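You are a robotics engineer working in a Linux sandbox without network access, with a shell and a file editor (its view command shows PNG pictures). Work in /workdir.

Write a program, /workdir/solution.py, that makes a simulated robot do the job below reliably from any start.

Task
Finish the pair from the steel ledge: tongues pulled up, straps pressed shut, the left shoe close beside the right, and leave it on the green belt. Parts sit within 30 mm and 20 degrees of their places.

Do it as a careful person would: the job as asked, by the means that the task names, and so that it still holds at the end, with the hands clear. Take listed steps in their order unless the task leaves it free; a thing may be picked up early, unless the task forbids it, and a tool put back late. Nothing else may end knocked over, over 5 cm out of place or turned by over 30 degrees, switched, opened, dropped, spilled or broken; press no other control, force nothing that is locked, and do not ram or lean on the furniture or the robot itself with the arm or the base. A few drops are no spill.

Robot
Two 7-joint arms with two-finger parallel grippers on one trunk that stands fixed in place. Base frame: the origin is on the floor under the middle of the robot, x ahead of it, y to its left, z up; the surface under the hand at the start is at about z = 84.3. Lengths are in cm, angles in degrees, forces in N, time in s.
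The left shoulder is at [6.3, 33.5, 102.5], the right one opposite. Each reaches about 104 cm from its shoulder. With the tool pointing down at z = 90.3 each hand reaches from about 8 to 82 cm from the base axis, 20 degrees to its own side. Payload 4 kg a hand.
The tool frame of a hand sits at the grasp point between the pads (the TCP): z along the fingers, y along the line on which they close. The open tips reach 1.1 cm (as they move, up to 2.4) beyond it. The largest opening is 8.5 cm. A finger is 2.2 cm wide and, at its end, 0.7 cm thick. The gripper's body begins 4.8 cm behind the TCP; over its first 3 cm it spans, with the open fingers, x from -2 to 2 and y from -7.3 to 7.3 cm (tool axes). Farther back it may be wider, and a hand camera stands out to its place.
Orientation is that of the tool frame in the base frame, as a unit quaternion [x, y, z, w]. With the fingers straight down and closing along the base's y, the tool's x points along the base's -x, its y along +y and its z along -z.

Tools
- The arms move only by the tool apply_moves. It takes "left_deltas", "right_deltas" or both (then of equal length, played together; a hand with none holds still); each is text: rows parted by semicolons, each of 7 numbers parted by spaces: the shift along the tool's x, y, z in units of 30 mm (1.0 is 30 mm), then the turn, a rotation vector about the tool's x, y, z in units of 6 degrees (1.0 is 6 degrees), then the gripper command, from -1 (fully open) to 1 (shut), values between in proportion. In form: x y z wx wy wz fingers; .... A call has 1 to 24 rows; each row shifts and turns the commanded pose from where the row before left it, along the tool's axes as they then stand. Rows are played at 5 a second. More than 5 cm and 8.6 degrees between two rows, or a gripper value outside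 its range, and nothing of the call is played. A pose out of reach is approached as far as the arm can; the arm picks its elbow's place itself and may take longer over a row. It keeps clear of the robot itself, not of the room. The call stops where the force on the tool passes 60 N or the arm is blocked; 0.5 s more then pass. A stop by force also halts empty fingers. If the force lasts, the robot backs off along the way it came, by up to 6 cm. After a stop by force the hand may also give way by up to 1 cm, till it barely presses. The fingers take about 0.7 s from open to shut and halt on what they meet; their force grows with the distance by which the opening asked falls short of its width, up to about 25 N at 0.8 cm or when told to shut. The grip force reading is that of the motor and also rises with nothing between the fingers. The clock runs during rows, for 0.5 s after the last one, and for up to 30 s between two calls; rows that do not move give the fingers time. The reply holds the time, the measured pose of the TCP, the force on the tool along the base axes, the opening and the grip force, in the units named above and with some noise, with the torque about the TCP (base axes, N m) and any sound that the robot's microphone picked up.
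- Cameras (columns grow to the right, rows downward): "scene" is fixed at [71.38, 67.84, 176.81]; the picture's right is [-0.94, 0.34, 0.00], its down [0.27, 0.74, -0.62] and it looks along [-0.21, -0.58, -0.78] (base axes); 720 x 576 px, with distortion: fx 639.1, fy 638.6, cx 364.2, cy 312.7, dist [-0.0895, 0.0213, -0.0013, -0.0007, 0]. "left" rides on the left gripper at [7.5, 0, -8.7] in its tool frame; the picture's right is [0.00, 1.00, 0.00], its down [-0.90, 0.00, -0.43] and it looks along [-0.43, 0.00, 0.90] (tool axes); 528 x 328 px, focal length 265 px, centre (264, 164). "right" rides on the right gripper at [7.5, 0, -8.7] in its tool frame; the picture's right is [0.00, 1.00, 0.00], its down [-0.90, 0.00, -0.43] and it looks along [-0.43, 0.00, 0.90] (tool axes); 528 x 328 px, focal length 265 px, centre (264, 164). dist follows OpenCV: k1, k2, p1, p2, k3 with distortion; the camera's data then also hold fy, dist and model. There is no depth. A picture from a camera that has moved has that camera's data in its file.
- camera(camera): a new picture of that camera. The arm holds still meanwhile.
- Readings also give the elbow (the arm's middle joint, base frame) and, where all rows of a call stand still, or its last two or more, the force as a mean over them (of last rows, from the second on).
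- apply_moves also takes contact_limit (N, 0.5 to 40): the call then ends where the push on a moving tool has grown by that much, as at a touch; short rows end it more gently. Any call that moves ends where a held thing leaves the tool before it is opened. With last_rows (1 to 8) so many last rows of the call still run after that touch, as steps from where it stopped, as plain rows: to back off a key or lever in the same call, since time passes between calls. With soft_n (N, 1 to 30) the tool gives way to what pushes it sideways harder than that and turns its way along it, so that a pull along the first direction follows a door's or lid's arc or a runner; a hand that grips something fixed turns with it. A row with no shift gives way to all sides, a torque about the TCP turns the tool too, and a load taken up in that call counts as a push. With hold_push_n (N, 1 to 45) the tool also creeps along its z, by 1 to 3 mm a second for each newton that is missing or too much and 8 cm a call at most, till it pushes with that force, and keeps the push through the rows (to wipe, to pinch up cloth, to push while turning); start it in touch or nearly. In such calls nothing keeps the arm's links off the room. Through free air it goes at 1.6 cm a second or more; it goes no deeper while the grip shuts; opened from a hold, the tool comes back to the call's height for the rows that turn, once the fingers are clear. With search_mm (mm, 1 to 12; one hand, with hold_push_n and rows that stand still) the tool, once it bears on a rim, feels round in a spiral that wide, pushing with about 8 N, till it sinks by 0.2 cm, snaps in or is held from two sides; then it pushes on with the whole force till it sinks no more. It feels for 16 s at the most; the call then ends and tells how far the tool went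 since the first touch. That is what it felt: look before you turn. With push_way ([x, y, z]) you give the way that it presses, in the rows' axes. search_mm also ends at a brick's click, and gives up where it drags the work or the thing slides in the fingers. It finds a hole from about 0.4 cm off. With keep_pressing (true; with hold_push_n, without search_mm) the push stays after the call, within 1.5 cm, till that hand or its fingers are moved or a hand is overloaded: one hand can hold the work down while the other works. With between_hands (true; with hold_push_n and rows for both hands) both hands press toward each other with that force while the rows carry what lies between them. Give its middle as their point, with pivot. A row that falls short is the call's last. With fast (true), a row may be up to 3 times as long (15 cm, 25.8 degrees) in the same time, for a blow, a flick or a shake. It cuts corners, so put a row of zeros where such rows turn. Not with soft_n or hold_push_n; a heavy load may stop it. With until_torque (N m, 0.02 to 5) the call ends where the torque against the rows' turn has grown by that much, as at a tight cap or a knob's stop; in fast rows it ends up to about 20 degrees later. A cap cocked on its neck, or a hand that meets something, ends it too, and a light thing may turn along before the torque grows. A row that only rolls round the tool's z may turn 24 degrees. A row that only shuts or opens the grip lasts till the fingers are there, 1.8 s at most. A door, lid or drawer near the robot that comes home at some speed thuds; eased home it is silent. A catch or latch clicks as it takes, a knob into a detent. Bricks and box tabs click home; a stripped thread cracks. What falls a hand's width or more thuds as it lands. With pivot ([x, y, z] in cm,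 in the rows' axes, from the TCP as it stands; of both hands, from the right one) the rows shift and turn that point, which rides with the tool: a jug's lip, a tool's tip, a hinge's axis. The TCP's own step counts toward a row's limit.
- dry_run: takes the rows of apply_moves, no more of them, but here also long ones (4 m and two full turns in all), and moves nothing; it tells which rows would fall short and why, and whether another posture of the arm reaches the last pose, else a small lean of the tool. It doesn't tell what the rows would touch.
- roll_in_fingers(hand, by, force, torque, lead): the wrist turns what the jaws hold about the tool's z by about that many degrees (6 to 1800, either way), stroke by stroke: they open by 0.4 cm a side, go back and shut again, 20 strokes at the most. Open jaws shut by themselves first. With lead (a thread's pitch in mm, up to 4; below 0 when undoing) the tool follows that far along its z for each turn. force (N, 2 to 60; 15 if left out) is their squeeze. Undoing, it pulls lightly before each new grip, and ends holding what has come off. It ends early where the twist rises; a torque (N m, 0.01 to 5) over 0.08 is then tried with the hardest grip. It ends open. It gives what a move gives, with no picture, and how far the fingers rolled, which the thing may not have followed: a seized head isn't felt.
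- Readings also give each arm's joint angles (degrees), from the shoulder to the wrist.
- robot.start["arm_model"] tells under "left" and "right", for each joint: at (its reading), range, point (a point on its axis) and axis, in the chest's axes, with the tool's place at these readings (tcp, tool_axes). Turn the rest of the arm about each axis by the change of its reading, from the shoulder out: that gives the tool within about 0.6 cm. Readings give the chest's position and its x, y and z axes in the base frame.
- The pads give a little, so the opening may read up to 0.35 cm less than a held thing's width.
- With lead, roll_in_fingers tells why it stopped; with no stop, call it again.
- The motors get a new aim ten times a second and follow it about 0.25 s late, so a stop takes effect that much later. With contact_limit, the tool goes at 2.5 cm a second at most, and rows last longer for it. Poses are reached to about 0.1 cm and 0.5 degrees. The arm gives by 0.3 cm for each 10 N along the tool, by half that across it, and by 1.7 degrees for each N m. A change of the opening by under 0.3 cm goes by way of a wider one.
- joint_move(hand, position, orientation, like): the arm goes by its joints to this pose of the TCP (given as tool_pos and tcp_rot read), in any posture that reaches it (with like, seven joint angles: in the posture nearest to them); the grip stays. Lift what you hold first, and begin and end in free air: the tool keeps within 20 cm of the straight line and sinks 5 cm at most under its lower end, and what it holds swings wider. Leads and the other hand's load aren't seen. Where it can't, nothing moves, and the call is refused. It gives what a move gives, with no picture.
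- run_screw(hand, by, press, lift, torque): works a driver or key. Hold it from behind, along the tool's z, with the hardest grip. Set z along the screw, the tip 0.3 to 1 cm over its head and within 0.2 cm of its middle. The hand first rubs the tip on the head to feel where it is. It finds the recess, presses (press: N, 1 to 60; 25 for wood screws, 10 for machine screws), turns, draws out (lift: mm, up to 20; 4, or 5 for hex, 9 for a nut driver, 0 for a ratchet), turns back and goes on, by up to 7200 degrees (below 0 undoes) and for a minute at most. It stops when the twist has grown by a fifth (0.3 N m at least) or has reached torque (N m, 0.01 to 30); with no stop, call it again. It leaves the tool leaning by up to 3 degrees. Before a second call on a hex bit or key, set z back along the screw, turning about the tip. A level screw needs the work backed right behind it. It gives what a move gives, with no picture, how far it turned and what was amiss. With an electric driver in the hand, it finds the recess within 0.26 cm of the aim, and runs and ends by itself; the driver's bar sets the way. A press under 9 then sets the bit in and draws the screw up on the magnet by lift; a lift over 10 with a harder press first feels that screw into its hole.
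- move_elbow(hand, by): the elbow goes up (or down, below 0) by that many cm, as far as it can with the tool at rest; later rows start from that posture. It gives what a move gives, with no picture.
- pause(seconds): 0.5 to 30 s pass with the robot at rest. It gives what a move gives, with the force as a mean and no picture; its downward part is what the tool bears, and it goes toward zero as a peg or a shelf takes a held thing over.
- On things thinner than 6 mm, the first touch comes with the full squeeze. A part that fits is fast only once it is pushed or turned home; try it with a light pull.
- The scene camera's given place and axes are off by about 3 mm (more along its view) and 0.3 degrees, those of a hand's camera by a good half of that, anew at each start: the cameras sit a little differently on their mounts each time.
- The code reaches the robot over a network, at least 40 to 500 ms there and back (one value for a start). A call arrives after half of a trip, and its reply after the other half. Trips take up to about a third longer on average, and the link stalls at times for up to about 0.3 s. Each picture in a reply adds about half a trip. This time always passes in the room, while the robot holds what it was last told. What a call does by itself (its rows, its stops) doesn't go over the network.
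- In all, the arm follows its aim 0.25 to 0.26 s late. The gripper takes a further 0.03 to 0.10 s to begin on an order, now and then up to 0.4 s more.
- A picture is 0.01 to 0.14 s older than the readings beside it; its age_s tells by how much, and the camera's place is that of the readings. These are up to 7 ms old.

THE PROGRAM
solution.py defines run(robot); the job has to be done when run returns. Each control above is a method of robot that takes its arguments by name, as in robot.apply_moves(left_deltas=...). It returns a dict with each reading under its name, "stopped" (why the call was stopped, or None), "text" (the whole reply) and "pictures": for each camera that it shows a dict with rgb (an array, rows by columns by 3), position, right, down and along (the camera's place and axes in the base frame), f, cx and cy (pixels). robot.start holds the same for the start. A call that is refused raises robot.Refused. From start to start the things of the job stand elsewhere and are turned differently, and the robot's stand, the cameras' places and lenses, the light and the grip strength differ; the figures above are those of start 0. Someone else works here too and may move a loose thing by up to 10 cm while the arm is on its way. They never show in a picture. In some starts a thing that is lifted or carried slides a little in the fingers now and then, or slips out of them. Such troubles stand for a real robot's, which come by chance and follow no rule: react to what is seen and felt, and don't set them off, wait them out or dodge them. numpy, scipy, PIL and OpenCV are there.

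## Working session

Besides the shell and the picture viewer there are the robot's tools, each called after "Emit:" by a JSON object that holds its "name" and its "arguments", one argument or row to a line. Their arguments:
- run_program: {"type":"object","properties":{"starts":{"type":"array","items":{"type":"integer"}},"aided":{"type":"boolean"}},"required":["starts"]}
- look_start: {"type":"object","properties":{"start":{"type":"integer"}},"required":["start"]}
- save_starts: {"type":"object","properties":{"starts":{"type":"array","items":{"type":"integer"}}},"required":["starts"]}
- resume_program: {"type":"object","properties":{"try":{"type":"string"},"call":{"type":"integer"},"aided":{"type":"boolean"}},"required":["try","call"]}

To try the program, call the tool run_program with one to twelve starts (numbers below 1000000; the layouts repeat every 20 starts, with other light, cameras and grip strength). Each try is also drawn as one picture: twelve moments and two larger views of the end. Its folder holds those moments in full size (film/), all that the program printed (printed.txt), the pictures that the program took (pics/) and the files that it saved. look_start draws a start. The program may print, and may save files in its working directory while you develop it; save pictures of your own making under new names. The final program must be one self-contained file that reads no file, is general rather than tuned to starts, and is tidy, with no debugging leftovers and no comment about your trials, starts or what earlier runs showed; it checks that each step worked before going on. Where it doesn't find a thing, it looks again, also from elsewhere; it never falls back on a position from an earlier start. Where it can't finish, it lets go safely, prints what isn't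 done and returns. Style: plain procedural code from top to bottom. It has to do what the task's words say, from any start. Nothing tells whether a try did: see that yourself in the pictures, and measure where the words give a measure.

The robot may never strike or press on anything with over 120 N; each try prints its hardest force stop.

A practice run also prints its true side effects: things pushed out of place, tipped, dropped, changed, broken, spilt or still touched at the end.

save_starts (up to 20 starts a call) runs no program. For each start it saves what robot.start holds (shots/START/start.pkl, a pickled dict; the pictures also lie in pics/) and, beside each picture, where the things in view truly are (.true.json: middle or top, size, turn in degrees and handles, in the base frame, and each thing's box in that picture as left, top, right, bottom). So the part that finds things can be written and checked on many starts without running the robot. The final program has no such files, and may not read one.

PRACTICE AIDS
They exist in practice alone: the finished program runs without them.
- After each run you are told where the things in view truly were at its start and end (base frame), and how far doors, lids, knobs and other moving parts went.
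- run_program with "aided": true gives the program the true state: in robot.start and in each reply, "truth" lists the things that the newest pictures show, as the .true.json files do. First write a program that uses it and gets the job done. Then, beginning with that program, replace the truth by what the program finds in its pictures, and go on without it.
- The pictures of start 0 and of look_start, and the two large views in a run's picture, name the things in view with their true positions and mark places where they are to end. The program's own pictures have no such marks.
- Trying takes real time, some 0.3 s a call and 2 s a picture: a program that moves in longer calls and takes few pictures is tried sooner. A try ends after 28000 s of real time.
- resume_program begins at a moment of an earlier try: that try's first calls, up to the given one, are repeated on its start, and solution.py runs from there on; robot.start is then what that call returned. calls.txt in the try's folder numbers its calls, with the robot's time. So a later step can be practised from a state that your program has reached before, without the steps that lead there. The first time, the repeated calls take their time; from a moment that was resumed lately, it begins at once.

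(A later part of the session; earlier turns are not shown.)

View /workdir/runs/002_start3/pics/000_scene.png

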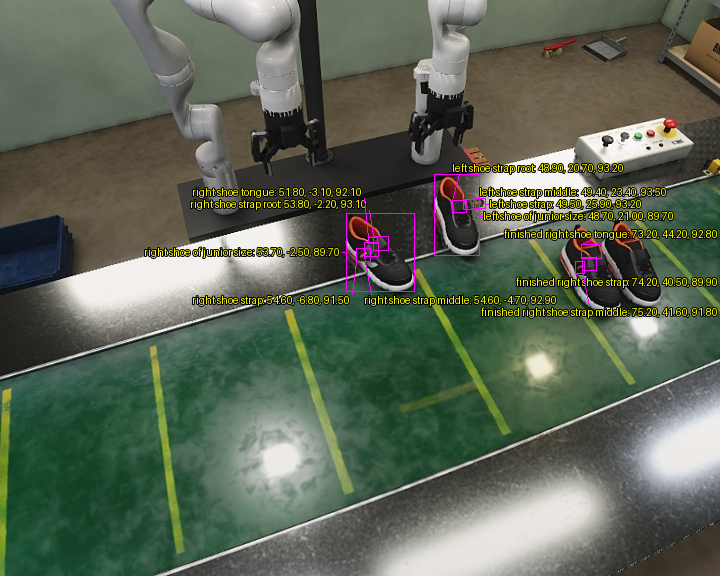

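```bash
cd /workdir; python3 -c "
from PIL import Image
W=Image.new('RGB',(528*3,328*4))
for i in range(12):
    W.paste(Image.open(f'/workdir/shots/{i}/pics/000_left.png'),((i%3)*528,(i//3)*328))
W.save(f'/tmp/l.png')
"; ls runs runs/*
```

```text
runs:
002_start3

runs/002_start3:
pics
```

View /tmp/l.png

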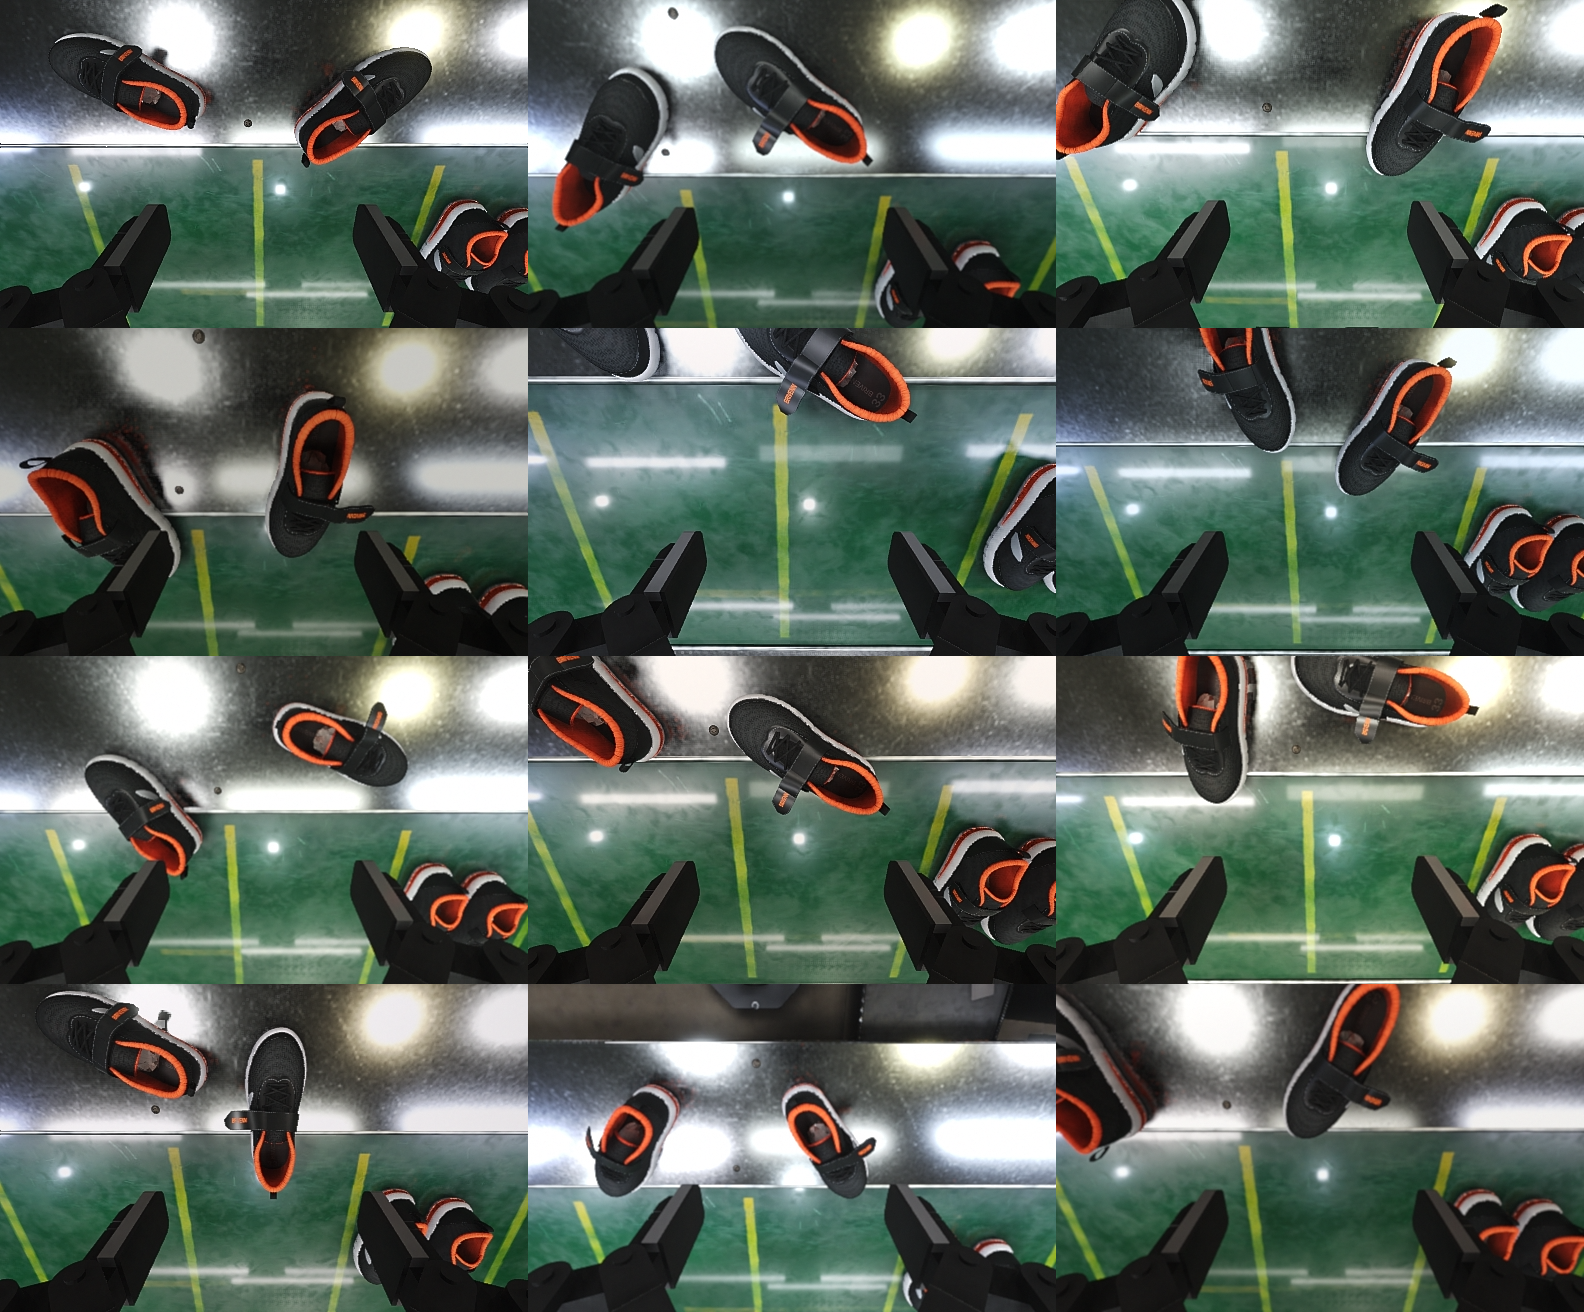

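```bash
mkdir -p /workdir/dev; cd /workdir; cat > dev/lib0.py <<'EOF'
import math, time, json, pickle
import numpy as np
from scipy.spatial.transform import Rotation as Rot

S = {}

def note(reply):
    S['last'] = reply
    for h in ('left', 'right'):
        if h + '_tool_pos' in reply:
            S[h] = (np.array(reply[h + '_tool_pos'], float), Rot.from_quat(reply[h + '_tcp_rot']))
    for t in reply.get('truth') or []:
        S.setdefault('truth', {})[t['name']] = t
    return reply

def rows_to(p, R, way, step=4.5, turn=8.0):
    rows = []
    for w in way:
        p1, R1, g = w[:3]
        st = w[3] if len(w) > 3 else step
        rv = (R.inv() * R1).as_rotvec()
        n = max(1, math.ceil(np.linalg.norm(p1 - p) / st), math.ceil(np.degrees(np.linalg.norm(rv)) / turn))
        d = (p1 - p) / n
        for k in range(n):
            rows.append([*(R.inv().apply(d) / 3.0), *(np.degrees(rv) / n / 6.0), g])
            R = R * Rot.from_rotvec(rv / n)
        p = np.array(p1, float)
    return rows

def text(rows):
    return '; '.join(' '.join('%.4f' % v for v in r) for r in rows)

def go(robot, hand, way, step=4.5, **kw):
    rows = rows_to(*S[hand], way, step)
    for i in range(0, len(rows), 24):
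        r = note(robot.apply_moves(**{hand + '_deltas': text(rows[i:i + 24])}, **kw))
        if r['stopped']:
            print('stopped:', r['stopped'])
            break
    return r

def Rz(a): return Rot.from_euler('z', a, degrees=True)
def Rx(a): return Rot.from_euler('x', a, degrees=True)
def Ry(a): return Rot.from_euler('y', a, degrees=True)
DOWN = Rot.from_quat([0, 1, 0, 0])

def shoe_true(side):
    t = S['truth'][side + ' shoe of junior size']
    return np.array([t['centre'][0], t['centre'][1], t['foot_top_z'][0]]), Rz(t['yaw'])

def report(side, tag=''):
    T = S['truth']
    t = T[side + ' shoe of junior size']
    r = S['last']
    print(tag, 'shoe', t['centre'], t['yaw'], t['tilt'], 'tongue', T.get(side + ' shoe tongue', {}).get('now'),
          'strap', [T.get(side + ' shoe strap' + k, {}).get('now') for k in (' root', ' middle', '')])
EOF
cat > dev/e1.py <<'EOF'
def cam_pose(target, az, el, dist):
    """tool pose whose camera looks at target from azimuth az, elevation el"""
    back = np.array([math.cos(math.radians(az)) * math.cos(math.radians(el)), math.sin(math.radians(az)) * math.cos(math.radians(el)), math.sin(math.radians(el))])
    R = Rz(az + 180) * Ry(-(90 - el - 25.5)) * DOWN
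    c = target + back * dist
    return c - R.apply([7.5, 0, -8.7]), R

def run(robot):
    note(robot.start)
    o, Rs = shoe_true('left')
    tgt = o + np.array([0, 0, 7.0])
    first = True
    for az, el, d in [(180, 90, 28), (180, 90, 17), (180, 60, 20), (180, 40, 25), (225, 50, 22), (270, 50, 22), (270, 90, 18), (315, 60, 22), (360, 65, 22)]:
        p, R = cam_pose(tgt, az, el, d)
        t0 = time.time()
        r = go(robot, 'left', [(p, R, -1)])
        print(az, el, d, 'want', p.round(2), R.as_quat().round(3), 'got', r['left_tool_pos'], r['left_tcp_rot'], r['left_joint angles'], list(r['pictures']), time.time() - t0)
        if first:
            print(r['text']); print({k: v for k, v in r.items() if k not in ('text', 'pictures')})
            first = False
        if 'left' not in r['pictures']:
            r = robot.camera(camera='left')
            print(r['text'][:300], list(r))
    p, R = cam_pose(tgt, 360, 65, 22)
    print(robot.dry_run(left_deltas='0 0 0 0 0 -30 -1')['text'])
    print(robot.dry_run(left_deltas='0 0 0 0 0 5 -1; 30 0 0 0 0 0 -1'))
EOF
cat dev/lib0.py dev/e1.py > solution.py
```

```text
(no output)
```

Emit:
{"name": "run_program", "arguments": {
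  "starts": [3],
  "aided": true
}}

```text
start 3: the program ran to its end; ended at 17 s after 20 calls; force stops 0; side effects: none; picture: runs/003_start3/film.png
truly, at the start (base frame, cm): green belt top [80.0, -10.0, 84.3], turned -90.0 degrees; left shoe of junior size middle [48.7, 21.0, 89.7], turned -97.0 degrees; right shoe of junior size middle [53.7, -2.5, 89.7], turned -71.0 degrees; left shoe strap root middle [48.9, 20.7, 93.2], turned to 7.6 degrees (shut 0.0, open 33.0); left shoe tongue middle [46.7, 21.2, 92.2], turned to -55.0 degrees (shut 0.0, open -55.0); left shoe strap middle middle [49.4, 23.4, 93.5], turned to 28.8 degrees (shut 0.0, open 54.0); left shoe strap middle [49.5, 25.9, 93.2], turned to 32.0 degrees (shut 0.0, open 57.0); paper wad middle [50.3, 20.9, 88.5], turned -97.0 degrees; right shoe strap root middle [53.8, -2.2, 93.1], turned to 2.7 degrees (shut 0.0, open 28.0); right shoe strap middle middle [54.6, -4.7, 92.9], turned to 11.0 degrees (shut 0.0, open 36.0); right shoe strap middle [54.6, -6.8, 91.5], turned to 20.0 degrees (shut 0.0, open 45.0); right shoe tongue middle [51.8, -3.1, 92.1], turned to -55.0 degrees (shut 0.0, open -55.0); paper wad middle [55.1, -1.8, 88.4], turned -70.0 degrees; finished right shoe strap middle [74.2, 40.5, 89.9], turned to 0.1 degrees (shut 0.0, open 47.0); finished right shoe tongue middle [73.2, 44.2, 92.8], turned to -0.0 degrees (shut 0.0, open -55.0); finished right shoe strap middle middle [75.2, 41.6, 91.8], turned to -0.0 degrees (shut 0.0, open 45.0)
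truly, at the end (base frame, cm): green belt top [80.0, -10.0, 84.3], turned -90.0 degrees; left shoe of junior size middle [48.7, 21.0, 89.7], turned -97.0 degrees; right shoe of junior size middle [53.7, -2.5, 89.7], turned -71.0 degrees; left shoe strap middle middle [49.4, 23.4, 93.5], turned to 28.8 degrees (shut 0.0, open 54.0); left shoe strap root middle [48.9, 20.7, 93.2], turned to 7.6 degrees (shut 0.0, open 33.0); left shoe strap middle [49.5, 25.9, 93.2], turned to 32.0 degrees (shut 0.0, open 57.0); left shoe tongue middle [46.7, 21.2, 92.2], turned to -55.0 degrees (shut 0.0, open -55.0); right shoe strap root middle [53.8, -2.2, 93.1], turned to 2.7 degrees (shut 0.0, open 28.0); right shoe strap middle middle [54.6, -4.7, 92.9], turned to 11.0 degrees (shut 0.0, open 36.0); right shoe strap middle [54.6, -6.8, 91.5], turned to 20.0 degrees (shut 0.0, open 45.0); right shoe tongue middle [51.8, -3.1, 92.1], turned to -55.0 degrees (shut 0.0, open -55.0); paper wad middle [55.1, -1.8, 88.4], turned -70.0 degrees; finished right shoe strap middle [74.2, 40.5, 89.9], turned to 0.1 degrees (shut 0.0, open 47.0); finished right shoe tongue middle [73.2, 44.2, 92.8], turned to -0.0 degrees (shut 0.0, open -55.0); finished right shoe strap middle middle [75.2, 41.6, 91.8], turned to -0.0 degrees (shut 0.0, open 45.0); finished right shoe strap root middle [75.7, 44.2, 92.4], turned to 0.0 degrees (shut 0.0, open 32.0)
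truly, parts that move: left shoe strap root turns from 0 (shut) to 33 (open) degrees: 7.6 at the start, 7.6 to 7.6 on the way, 7.6 at the end; left shoe tongue turns from 0 (shut) to -55 (open) degrees: -55 at the start, -55 to -55 on the way, -55 at the end; left shoe strap middle turns from 0 (shut) to 54 (open) degrees: 28.8 at the start, 28.8 to 28.8 on the way, 28.8 at the end; left shoe strap turns from 0 (shut) to 57 (open) degrees: 32 at the start, 32 to 32 on the way, 32 at the end; right shoe strap root turns from 0 (shut) to 28 (open) degrees: 2.7 at the start, 2.7 to 2.7 on the way, 2.7 at the end; right shoe strap middle turns from 0 (shut) to 36 (open) degrees: 11 at the start, 11 to 11 on the way, 11 at the end; right shoe strap turns from 0 (shut) to 45 (open) degrees: 20 at the start, 20 to 20 on the way, 20 at the end; right shoe tongue turns from 0 (shut) to -55 (open) degrees: -55 at the start, -55 to -55 on the way, -55 at the end
oe strap middle', 'centre': [49.4, 23.4, 93.5], 'moves': 'turns', 'axis': [0.88, -0.12, -0.46], 'pivot': [49.2, 22.2, 93.4], 'now': 28.8, 'shut_open': [0.0, 54.0]}, {'name': 'left shoe strap root', 'centre': [48.9, 20.7, 93.2], 'moves': 'turns', 'axis': [0.89, -0.09, -0.44], 'pivot': [48.6, 19.3, 93.0], 'now': 7.6, 'shut_open': [0.0, 33.0]}, {'name': 'left shoe strap', 'centre': [49.5, 25.9, 93.2], 'handles': [[49.5, 27.0, 93.0]], 'moves': 'turns', 'axis': [0.95, -0.1, -0.29], 'pivot': [49.5, 24.6, 93.4], 'now': 32.0, 'shut_open': [0.0, 57.0]}, {'name': 'left shoe tongue', 'centre': [46.7, 21.2, 92.2], 'handles': [[45.8, 21.3, 92.2]], 'moves': 'turns', 'axis': [0.12, 0.99, 0.0], 'pivot': [47.8, 21.1, 93.1], 'now': -55.0, 'shut_open': [0.0, -55.0]}, {'name': 'right shoe strap root', 'centre': [53.8, -2.2, 93.1], 'moves': 'turns',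 'axis': [-0.85, -0.28, 0.44], 'pivot': [53.2, -0.8, 93.0], 'now': 2.7, 'shut_open': [0.0, 28.0]}, {'name': 'right shoe strap middle', 'centre': [54.6, -4.7, 92.9], 'moves': 'turns', 'axis': [-0.83, -0.31, 0.45], 'pivot': [54.3, -3.6, 93.2], 'now': 11.0, 'shut_open': [0.0, 36.0]}, {'name': 'right shoe strap', 'centre': [54.6, -6.8, 91.5], 'handles': [[54.5, -7.7, 90.8]], 'moves': 'turns', 'axis': [-0.92, -0.24, 0.31], 'pivot': [54.7, -5.8, 92.3], 'now': 20.0, 'shut_open': [0.0, 45.0]}, {'name': 'right shoe tongue', 'centre': [51.8, -3.1, 92.1], 'handles': [[51.0, -3.4, 92.2]], 'moves': 'turns', 'axis': [-0.33, 0.94, 0.0], 'pivot': [52.8, -2.7, 93.1], 'now': -55.0, 'shut_open': [0.0, -55.0]}, {'name': 'paper wad', 'centre': [55.1, -1.8, 88.4], 'size': [5.0, 12.4, 2.7], 'yaw': -70.0, 'tilt': 2, 'foot_top_z': [86.8, 90.1]}, {'name': 'finished right shoe strap', 'centre': [74.2, 40.5, 89.9], 'handles': [[73.8, 40.4, 88.9]], 'moves': 'turns', 'axis': [-0.92, 0.19, 0.34], 'pivot': [74.8, 40.8, 91.0], 'now': 0.1, 'shut_open': [0.0, 47.0]}, {'name': 'finished right shoe tongue', 'centre': [73.2, 44.2, 92.8], 'handles': [[72.7, 44.2, 93.5]], 'moves': 'turns', 'axis': [0.09, 1.0, 0.0], 'pivot': [74.6, 44.1, 92.4], 'now': -0.0, 'shut_open': [0.0, -55.0]}, {'name': 'finished right shoe strap middle', 'centre': [75.2, 41.6, 91.8], 'moves': 'turns', 'axis': [-0.89, 0.06, 0.45], 'pivot': [75.5, 42.7, 92.3], 'now': -0.0, 'shut_open': [0.0, 45.0]}, {'name': 'finished right shoe strap root', 'centre': [75.7, 44.2, 92.4], 'moves': 'turns', 'axis': [-0.89, 0.1, 0.44], 'pivot': [75.8, 45.6, 92.3], 'now': 0.0, 'shut_open': [0.0, 32.0]}], 'pictures': {}}
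```

```bash
cd /workdir; cut -c1-420 runs/003_start3/printed.txt | head -60; ls runs/003_start3 runs/003_start3/pics; cat > dev/mont.py <<'EOF'
import sys
from PIL import Image
out, cols, scale = sys.argv[1], int(sys.argv[2]), float(sys.argv[3])
ims = [Image.open(f).convert('RGB') for f in sys.argv[4:]]
ims = [i.resize((int(i.width*scale), int(i.height*scale)), Image.LANCZOS) for i in ims]
w, h = max(i.width for i in ims), max(i.height for i in ims)
W = Image.new('RGB', (w*cols, h*((len(ims)+cols-1)//cols)))
for k, i in enumerate(ims): W.paste(i, ((k % cols)*w, (k//cols)*h))
W.save(out)
EOF
python3 dev/mont.py /tmp/a.png 3 1 $(ls runs/003_start3/pics/*left.png | tail -9)
```

```text
180 90 28 want [ 51.72  21.   108.92] [-0.    -0.975 -0.     0.221] got [51.09, 20.6, 108.8] [-0.001, 0.979, 0.001, -0.202] [8.0, 41.1, -11.1, 44.2, 0.4, 117.5, 162.1] [] 2.196460008621216
time_s: 1.8
left_tool_pos: [51.09, 20.6, 108.8]
left_tcp_rot: [-0.001, 0.979, 0.001, -0.202]
left_contact_force: [0.7, 0.1, 1.1]
left_moment: [0.01, -0.01, 0.0]
left_grip_width: 8.5
left_grip_force: 0.1
left_joint angles: [8.0, 41.1, -11.1, 44.2, 0.4, 117.5, 162.1]
left_elbow: [32.99, 29.58, 134.3]
left hand out of reach, approached as far as the arm can: row 4 (row 4: joint 6 at its end (1 is at the shoulder); short by 0.9 cm and 2.0 degrees)
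right_tool_pos: [42.22, -18.23, 111.53]
right_tcp_rot: [0.0, 1.0, 0.0, 0.0]
right_contact_force: [0.9, 1.0, -0.7]
right_moment: [0.0, 0.02, 0.01]
right_grip_width: 8.51
right_grip_force: 0.0
right_joint angles: [-20.1, 18.9, -60.0, 80.6, 16.4, 89.7, 141.4]
right_elbow: [17.91, -38.41, 142.16]
left joints allow a turn about the tool's z of: [20.0, -340.0]
chest position: [-0.02, 0.01, 102.48]
chest axes: [[1.0, 0.0, 0.0], [0.0, 1.0, 0.0], [0.0, 0.0, 1.0]]
{'stopped': None, 'time_s': 1.8, 'left_tool_pos': [51.09, 20.6, 108.8], 'left_tcp_rot': [-0.001, 0.979, 0.001, -0.202], 'left_contact_force': [0.7, 0.1, 1.1], 'left_moment': [0.01, -0.01, 0.0], 'left_grip_width': 8.5, 'left_grip_force': 0.1, 'left_joint angles': [8.0, 41.1, -11.1, 44.2, 0.4, 117.5, 162.1], 'left_elbow': [32.99, 29.58, 134.3], 'left hand out of reach, approached as far as the arm can': 'row 4 (row 4: 
taken ['stopped', 'text', 'taken', 'truth', 'pictures']
180 90 17 want [51.72 21.   97.92] [-0.    -0.975 -0.     0.221] got [51.76, 20.87, 97.65] [0.0, 0.975, -0.002, -0.221] [6.1, 45.4, -12.2, 57.5, 1.5, 102.3, 163.4] [] 1.6590838432312012
taken ['stopped', 'text', 'taken', 'truth', 'pictures']
180 60 20 want [ 46.86  21.   101.24] [-0.    -0.999  0.    -0.039] got [46.7, 21.13, 101.44] [0.0, 0.999, 0.0, 0.04] [7.8, 15.2, -11.9, 95.4, 5.0, 65.5, 158.9] [] 1.534130334854126
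taken ['stopped', 'text', 'taken', 'truth', 'pictures']
180 40 25 want [ 39.98  21.   103.26] [-0.    -0.977  0.    -0.212] got [40.01, 20.98, 103.25] [0.001, 0.977, -0.001, 0.215] [11.4, -5.9, -15.8, 120.0, 13.6, 44.2, 144.7] [] 1.9703798294067383
taken ['stopped', 'text', 'taken', 'truth', 'pictures']
225 50 22 want [ 45.38  17.68 102.31] [ 0.38  -0.916 -0.048 -0.117] got [45.25, 17.63, 102.32] [-0.379, 0.917, 0.052, 0.114] [17.9, 15.5, -17.7, 95.5, 20.4, 68.9, 93.0] [] 2.010563611984253
taken ['stopped', 'text', 'taken', 'truth', 'pictures']
270 50 22 want [ 48.7   16.3  102.31] [ 0.701 -0.701 -0.089 -0.089] got [48.74, 16.24, 102.37] [-0.701, 0.702, 0.088, 0.087] [24.2, 27.0, -8.7, 77.4, 16.1, 84.0, 55.0] [] 1.995051622390747
taken ['stopped', 'text', 'taken', 'truth', 'pictures']
270 90 18 want [48.7  24.02 98.92] [ 0.69  -0.69   0.156  0.156] got [48.55, 23.98, 98.98] [-0.688, 0.692, -0.157, -0.151] [-19.2, 22.0, -18.6, 97.1, -20.5, 63.9, 101.6] [] 1.7059473991394043
taken ['stopped', 'text', 'taken', 'truth', 'pictures']
315 60 22 want [ 50.71  18.99 102.97] [ 0.923 -0.382 -0.036 -0.015] got [50.97, 19.2, 102.85] [0.924, -0.38, -0.038, -0.011] [23.5, 26.1, 8.9, 76.0, -2.1, 82.3, 29.7] [] 2.5018434524536133
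taken ['stopped', 'text', 'taken', 'truth', 'pictures']
360 65 22 want [ 50.57  21.   103.17] [ 1.    -0.     0.004  0.   ] got [50.57, 20.93, 103.3] [1.0, 0.001, 0.005, -0.001] [27.1, 21.5, 17.7, 82.9, -6.4, 76.0, -9.3] [] 2.241300344467163
taken ['stopped', 'text', 'taken', 'truth', 'pictures']
every row is in reach
{'stopped': None, 'text': 'left hand would fall short: row 2 (row 2: joint 4 at its end (1 is at the shoulder); short by 69.2 cm and 0.0 degrees; no clear posture reaches the last pose from here)', 'left hand would fall short': 'row 2 (row 2: joint 4 at its end (1 is at the shoulder); short by 69.2 cm and 0.0 degrees; no clear posture reaches the last pose from here)', 'truth': [{'name': 'green belt', 'top': [80.0, -
runs/003_start3:
calls.txt
film
film.png
pics
printed.txt
solution.py

runs/003_start3/pics:
000_left.json
000_left.png
000_right.json
000_right.png
000_scene.json
000_scene.png
002_left.json
002_left.png
004_left.json
004_left.png
006_left.json
006_left.png
009_left.json
009_left.png
011_left.json
011_left.png
014_left.json
014_left.png
016_left.json
016_left.png
018_left.json
018_left.png
021_left.json
021_left.png
```

View /tmp/a.png

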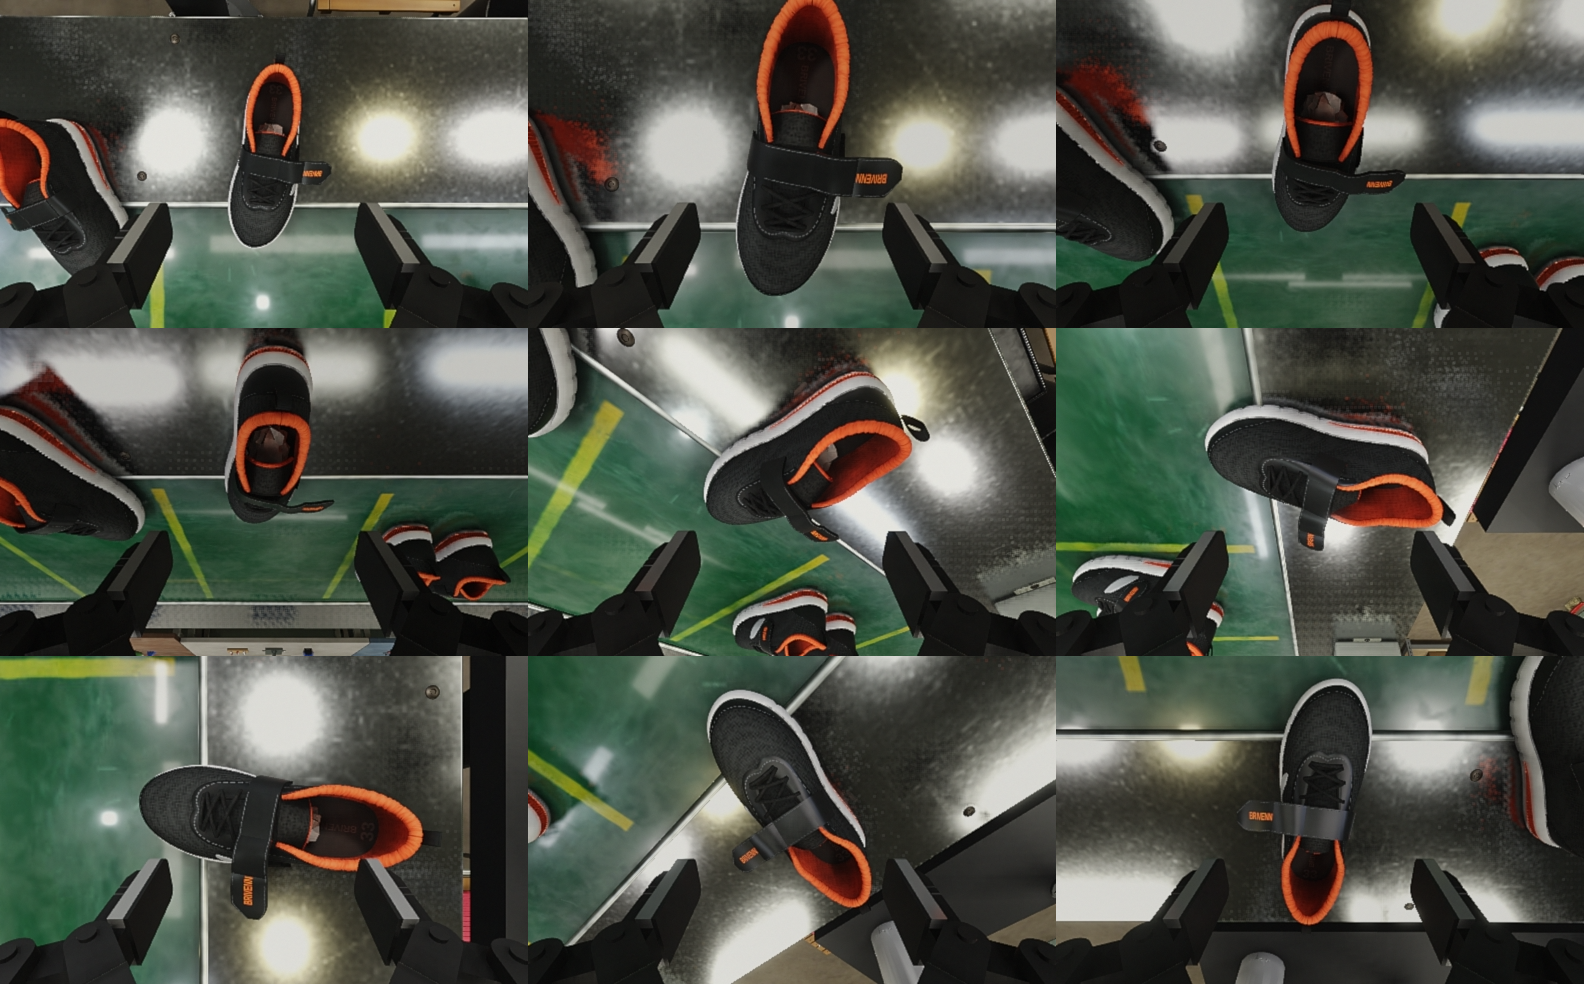

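```bash
cd /workdir; cat > dev/vis.py <<'EOF'
import json, numpy as np, cv2, glob, os
from PIL import Image
def load(path):
    path = path.replace('.png', '').replace('.json', '')
    c = json.load(open(path + '.json'))
    for k in ('position', 'right', 'down', 'along', 'dist'):
        if k in c: c[k] = np.array(c[k], float)
    c['rgb'] = np.array(Image.open(path + '.png').convert('RGB'))
    return c
def project(c, P):
    d = np.asarray(P, float) - c['position']
    z = d @ c['along']; x = d @ c['right'] / z; y = d @ c['down'] / z
    if 'dist' in c:
        k1, k2, p1, p2, k3 = c['dist']; r2 = x*x + y*y
        s = 1 + r2*(k1 + r2*(k2 + r2*k3))
        x, y = x*s + 2*p1*x*y + p2*(r2 + 2*x*x), y*s + p1*(r2 + 2*y*y) + 2*p2*x*y
    return np.stack([c['cx'] + c['f']*x, c['cy'] + c.get('fy', c['f'])*y], -1)
def toworld(pose, P, z0=85.0):
    x, y, yaw = pose[:3]; a = np.radians(yaw); P = np.asarray(P, float)
    return np.stack([x + P[..., 0]*np.cos(a) - P[..., 1]*np.sin(a), y + P[..., 0]*np.sin(a) + P[..., 1]*np.cos(a), z0 + P[..., 2]], -1)
def slice_img(c, pose, kind, level, k=30, z0=85.0):
    if kind == 'z':
        ys, xs = np.meshgrid(np.arange(-13, 13, 1/k), np.arange(-8, 8, 1/k))
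        P = np.stack([xs, ys, np.full_like(xs, level)], -1); o = (13, 8)
    else:
        ys, zs = np.meshgrid(np.arange(-13, 13, 1/k), np.arange(13, -3, -1/k))
        P = np.stack([np.full_like(ys, level), ys, zs], -1); o = (13, 13)
    uv = project(c, toworld(pose, P, z0)).astype(np.float32) - 0.5
    im = cv2.remap(c['rgb'], uv[..., 0], uv[..., 1], cv2.INTER_CUBIC)
    im = (255*(im/255.)**0.6).astype(np.uint8)
    for i in range(26):
        for j in range(16):
            cv2.circle(im, (i*k, j*k), 2 if (i-o[0]) % 5 == 0 or (j-o[1]) % 5 == 0 else 1, (0, 255, 255) if i == o[0] or j == o[1] else (255, 255, 0), -1)
    return im
EOF
python3 -c "
import sys; sys.path.insert(0,'dev')
from vis import *
pose=(48.7,21.0,-97)
L=lambda n: load(f'runs/003_start3/pics/{n:03d}_left')
a=np.vstack([np.hstack([slice_img(L(4),pose,'z',7.5),slice_img(L(16),pose,'z',7.5)]),np.hstack([slice_img(L(2),pose,'z',2.5),slice_img(L(14),pose,'x',-2.3)])])
Image.fromarray(a).save('/tmp/a.png')
"; cat runs/003_start3/calls.txt | cut -c1-150 | head -8
```

```text
1 1.8 s apply_moves
2 1.9 s camera
3 3.3 s apply_moves
4 3.4 s camera
5 4.9 s apply_moves
6 5.0 s camera
7 6.4 s apply_moves
8 6.5 s camera
```

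View /tmp/a.png

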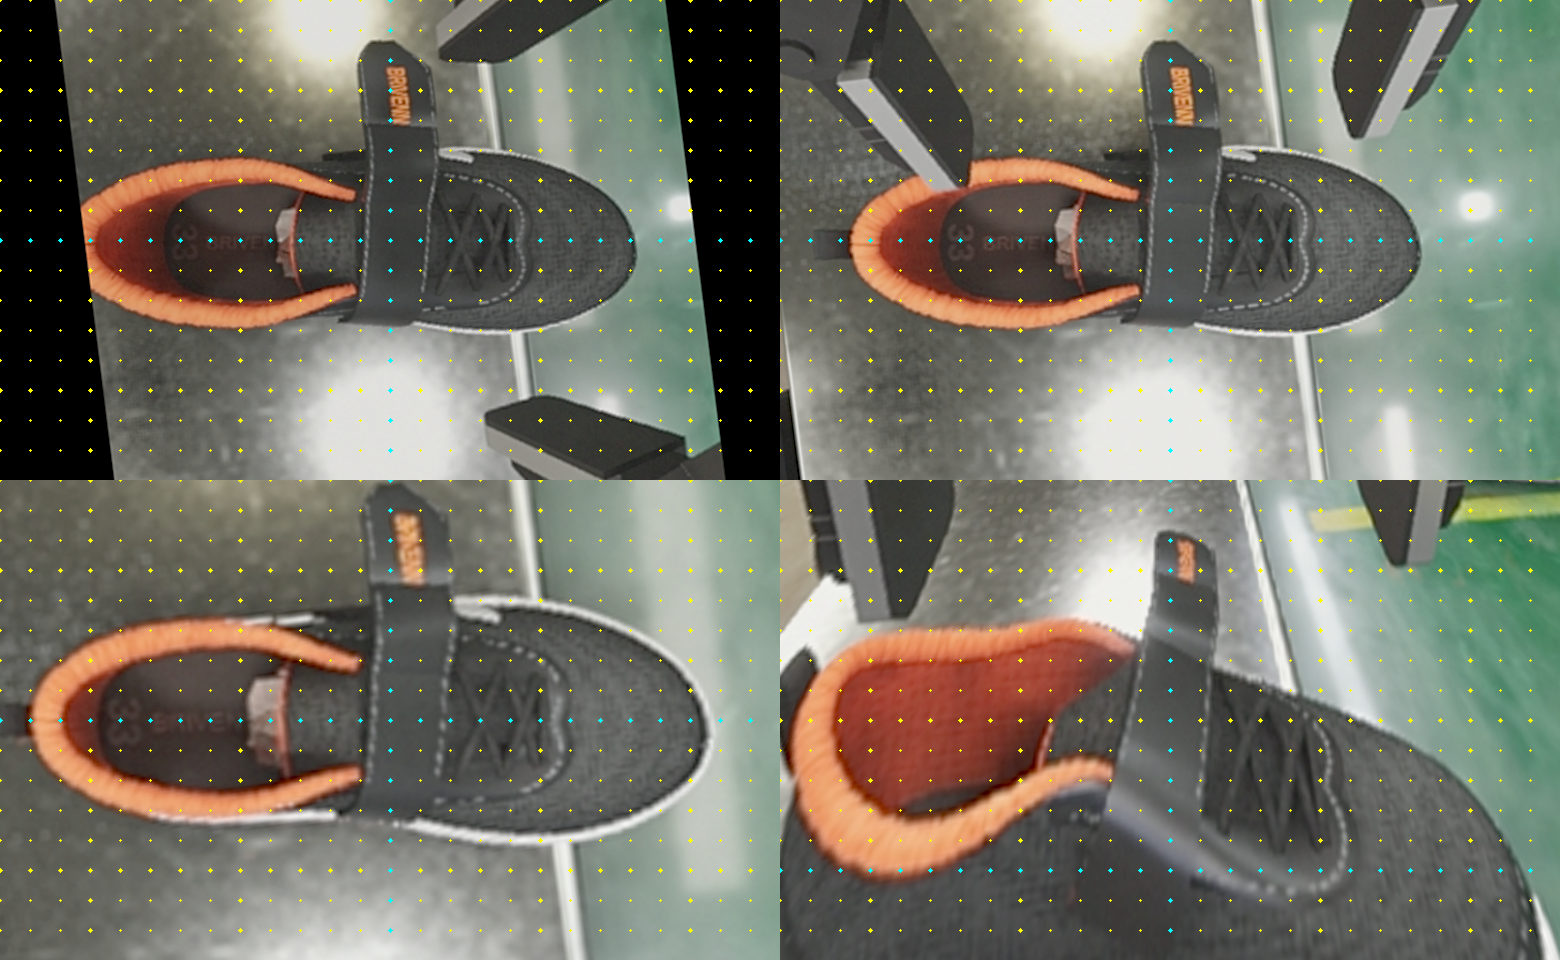

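```bash
cd /workdir; cat > dev/e2.py <<'EOF'
def tool_in_shoe(phi):
    s, c = math.sin(math.radians(phi)), math.cos(math.radians(phi))
    return Rot.from_matrix(np.array([[0, c, s], [1, 0, 0], [0, s, -c]]).T)

def corner_pose(o, Rs, phi, y, z):
    Rt = tool_in_shoe(phi)
    tcp = np.array([0, y, z]) - Rt.apply([1.1, 0, 2.4])
    return o + Rs.apply(tcp), Rs * Rt

def run(robot):
    note(robot.start)
    h = side = 'left'
    o, Rs = shoe_true(side)
    go(robot, h, [(S[h][0] + [0, 0, 3], Rz(-95) * DOWN, 1), (*corner_pose(o, Rs, 0, -4, 18), 1)])
    note(robot.camera(camera=h))
    for phi in (40, 25, 12):
        o, Rs = shoe_true(side)
        s, c = math.sin(math.radians(phi)), math.cos(math.radians(phi))
        ax, up = np.array([s, -c]), np.array([c, s])
        T = np.array([-3.35, 6.7]) - 0.3 * up
        go(robot, h, [(*corner_pose(o, Rs, phi, *(T - 5 * ax)), 1)])
        r = go(robot, h, [(*corner_pose(o, Rs, phi, *(T + 1.6 * ax)), 1)], step=1.0)
        print('in', r['left_contact_force'], r['left_grip_width'], r['left_joint angles']); report(side, 'in')
        note(robot.camera(camera=h)); note(robot.camera(camera='scene'))
        C = T + 1.6 * ax
        for dy, dz in ((0.3, 0.3), (0.35, 1.0), (0.35, 1.7), (0.35, 2.4), (0.5, 3.0), (0.7, 3.5)):
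            r = go(robot, h, [(*corner_pose(o, Rs, phi, *(C + [dy, dz])), 1)], step=0.4)
            report(side, '%d %.1f %s' % (phi, dz, r['left_contact_force']))
        note(robot.camera(camera=h))
        go(robot, h, [(*corner_pose(o, Rs, phi, *(C + [-0.5, 3.7])), 1), (*corner_pose(o, Rs, phi, *(C + [-2, 8])), 1)])
        note(robot.camera(camera=h)); report(side, 'out')
        if phi == 12: break
        o, Rs = shoe_true(side)
        go(robot, h, [(*corner_pose(o, Rs, 0, -2.5, 12), 1)])
        for z in (9.2, 8.5, 7.8, 7.2):
            r = go(robot, h, [(*corner_pose(o, Rs, 0, -2.5, z), 1)], step=0.6)
            report(side, 'push %.1f %s' % (z, r['left_contact_force']))
        go(robot, h, [(*corner_pose(o, Rs, 0, -3.5, 13), 1)])
        note(robot.camera(camera=h)); report(side, 'pushed')
EOF
cat dev/lib0.py dev/e2.py > solution.py
```

```text
(no output)
```

Emit:
{"name": "run_program", "arguments": {
  "starts": [3],
  "aided": true
}}

```text
start 3: the program ran to its end; ended at 64 s after 74 calls; force stops 0; side effects: none; picture: runs/004_start3/film.png
truly, at the start (base frame, cm): green belt top [80.0, -10.0, 84.3], turned -90.0 degrees; left shoe of junior size middle [48.7, 21.0, 89.7], turned -97.0 degrees; right shoe of junior size middle [53.7, -2.5, 89.7], turned -71.0 degrees; left shoe strap root middle [48.9, 20.7, 93.2], turned to 7.6 degrees (shut 0.0, open 33.0); left shoe tongue middle [46.7, 21.2, 92.2], turned to -55.0 degrees (shut 0.0, open -55.0); left shoe strap middle middle [49.4, 23.4, 93.5], turned to 28.8 degrees (shut 0.0, open 54.0); left shoe strap middle [49.5, 25.9, 93.2], turned to 32.0 degrees (shut 0.0, open 57.0); paper wad middle [50.3, 20.9, 88.5], turned -97.0 degrees; right shoe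 strap root middle [53.8, -2.2, 93.1], turned to 2.7 degrees (shut 0.0, open 28.0); right shoe strap middle middle [54.6, -4.7, 92.9], turned to 11.0 degrees (shut 0.0, open 36.0); right shoe strap middle [54.6, -6.8, 91.5], turned to 20.0 degrees (shut 0.0, open 45.0); right shoe tongue middle [51.8, -3.1, 92.1], turned to -55.0 degrees (shut 0.0, open -55.0); paper wad middle [55.1, -1.8, 88.4], turned -70.0 degrees; finished right shoe strap middle [74.2, 40.5, 89.9], turned to 0.1 degrees (shut 0.0, open 47.0); finished right shoe tongue middle [73.2, 44.2, 92.8], turned to -0.0 degrees (shut 0.0, open -55.0); finished right shoe strap middle middle [75.2, 41.6, 91.8], turned to -0.0 degrees (shut 0.0, open 45.0)
truly, at the end (base frame, cm): green belt top [80.0, -10.0, 84.3], turned -90.0 degrees; left shoe of junior size middle [48.7, 21.0, 89.7], turned -97.0 degrees; right shoe of junior size middle [53.7, -2.5, 89.7], turned -71.0 degrees; left shoe tongue middle [46.7, 21.2, 92.2], turned to -55.0 degrees (shut 0.0, open -55.0); left shoe strap root middle [48.9, 20.7, 93.2], turned to 7.6 degrees (shut 0.0, open 33.0); left shoe strap middle middle [49.4, 23.4, 93.5], turned to 28.8 degrees (shut 0.0, open 54.0); paper wad middle [50.3, 20.9, 88.5], turned -97.0 degrees; left shoe strap middle [49.5, 25.9, 93.2], turned to 32.0 degrees (shut 0.0, open 57.0); right shoe strap middle middle [54.6, -4.7, 92.9], turned to 11.0 degrees (shut 0.0, open 36.0); right shoe strap middle [54.6, -6.8, 91.5], turned to 20.0 degrees (shut 0.0, open 45.0); right shoe tongue middle [51.8, -3.1, 92.1], turned to -55.0 degrees (shut 0.0, open -55.0); right shoe strap root middle [53.8, -2.2, 93.1], turned to 2.7 degrees (shut 0.0, open 28.0); paper wad middle [55.1, -1.8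, 88.4], turned -70.0 degrees
truly, parts that move: left shoe strap root turns from 0 (shut) to 33 (open) degrees: 7.6 at the start, 7.6 to 7.6 on the way, 7.6 at the end; left shoe tongue turns from 0 (shut) to -55 (open) degrees: -55 at the start, -55 to -55 on the way, -55 at the end; left shoe strap middle turns from 0 (shut) to 54 (open) degrees: 28.8 at the start, 28.8 to 28.8 on the way, 28.8 at the end; left shoe strap turns from 0 (shut) to 57 (open) degrees: 32 at the start, 32 to 32 on the way, 32 at the end; right shoe strap root turns from 0 (shut) to 28 (open) degrees: 2.7 at the start, 2.7 to 2.7 on the way, 2.7 at the end; right shoe strap middle turns from 0 (shut) to 36 (open) degrees: 11 at the start, 11 to 11 on the way, 11 at the end; right shoe strap turns from 0 (shut) to 45 (open) degrees: 20 at the start, 20 to 20 on the way, 20 at the end; right shoe tongue turns from 0 (shut) to -55 (open) degrees: -55 at the start, -55 to -55 on the way, -55 at the end
55.0 strap [7.6, 28.8, 32.0]
push 9.2 [-0.5, 0.0, -0.2] shoe [48.7, 21.0, 89.7] -97.0 0 tongue -55.0 strap [7.6, 28.8, 32.0]
push 8.5 [-0.5, 0.6, 0.8] shoe [48.7, 21.0, 89.7] -97.0 0 tongue -55.0 strap [7.6, 28.8, 32.0]
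push 7.8 [-0.6, 0.1, 0.0] shoe [48.7, 21.0, 89.7] -97.0 0 tongue -55.0 strap [7.6, 28.8, 32.0]
push 7.2 [0.2, 0.3, -0.2] shoe [48.7, 21.0, 89.7] -97.0 0 tongue -55.0 strap [7.6, 28.8, 32.0]
pushed shoe [48.7, 21.0, 89.7] -97.0 0 tongue -55.0 strap [7.6, 28.8, 32.0]
in [0.2, -0.1, 0.4] 0.01 [-2.1, 63.3, -119.0, 128.0, 68.5, 116.8, 175.4]
in shoe [48.7, 21.0, 89.7] -97.0 0 tongue -55.0 strap [7.6, 28.8, 32.0]
25 0.3 [0.7, 0.3, -1.4] shoe [48.7, 21.0, 89.7] -97.0 0 tongue -55.0 strap [7.6, 28.8, 32.0]
25 1.0 [0.6, -0.8, -0.5] shoe [48.7, 21.0, 89.7] -97.0 0 tongue -55.0 strap [7.6, 28.8, 32.0]
25 1.7 [-0.7, 0.3, -0.4] shoe [48.7, 21.0, 89.7] -97.0 0 tongue -55.0 strap [7.6, 28.8, 32.0]
25 2.4 [-0.4, 0.9, 0.7] shoe [48.7, 21.0, 89.7] -97.0 0 tongue -55.0 strap [7.6, 28.8, 32.0]
25 3.0 [0.8, 0.2, -0.7] shoe [48.7, 21.0, 89.7] -97.0 0 tongue -55.0 strap [7.6, 28.8, 32.0]
25 3.5 [0.3, 0.2, 0.8] shoe [48.7, 21.0, 89.7] -97.0 0 tongue -55.0 strap [7.6, 28.8, 32.0]
out shoe [48.7, 21.0, 89.7] -97.0 0 tongue -55.0 strap [7.6, 28.8, 32.0]
push 9.2 [0.2, -0.5, -0.4] shoe [48.7, 21.0, 89.7] -97.0 0 tongue -55.0 strap [7.6, 28.8, 32.0]
push 8.5 [-0.3, 0.1, 0.1] shoe [48.7, 21.0, 89.7] -97.0 0 tongue -55.0 strap [7.6, 28.8, 32.0]
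push 7.8 [-0.2, 0.0, 0.1] shoe [48.7, 21.0, 89.7] -97.0 0 tongue -55.0 strap [7.6, 28.8, 32.0]
push 7.2 [0.5, -0.2, -0.8] shoe [48.7, 21.0, 89.7] -97.0 0 tongue -55.0 strap [7.6, 28.8, 32.0]
pushed shoe [48.7, 21.0, 89.7] -97.0 0 tongue -55.0 strap [7.6, 28.8, 32.0]
in [0.5, -0.5, 0.3] 0.01 [-0.8, 64.7, -120.0, 133.7, 68.2, 116.9, 175.3]
in shoe [48.7, 21.0, 89.7] -97.0 0 tongue -55.0 strap [7.6, 28.8, 32.0]
12 0.3 [0.0, -0.1, -1.3] shoe [48.7, 21.0, 89.7] -97.0 0 tongue -55.0 strap [7.6, 28.8, 32.0]
12 1.0 [-0.4, -0.1, 0.7] shoe [48.7, 21.0, 89.7] -97.0 0 tongue -55.0 strap [7.6, 28.8, 32.0]
12 1.7 [-0.1, -0.5, -0.3] shoe [48.7, 21.0, 89.7] -97.0 0 tongue -55.0 strap [7.6, 28.8, 32.0]
12 2.4 [0.2, 0.2, 0.3] shoe [48.7, 21.0, 89.7] -97.0 0 tongue -55.0 strap [7.6, 28.8, 32.0]
12 3.0 [0.6, -0.5, 0.0] shoe [48.7, 21.0, 89.7] -97.0 0 tongue -55.0 strap [7.6, 28.8, 32.0]
12 3.5 [0.0, -0.4, 0.1] shoe [48.7, 21.0, 89.7] -97.0 0 tongue -55.0 strap [7.6, 28.8, 32.0]
out shoe [48.7, 21.0, 89.7] -97.0 0 tongue -55.0 strap [7.6, 28.8, 32.0]
```

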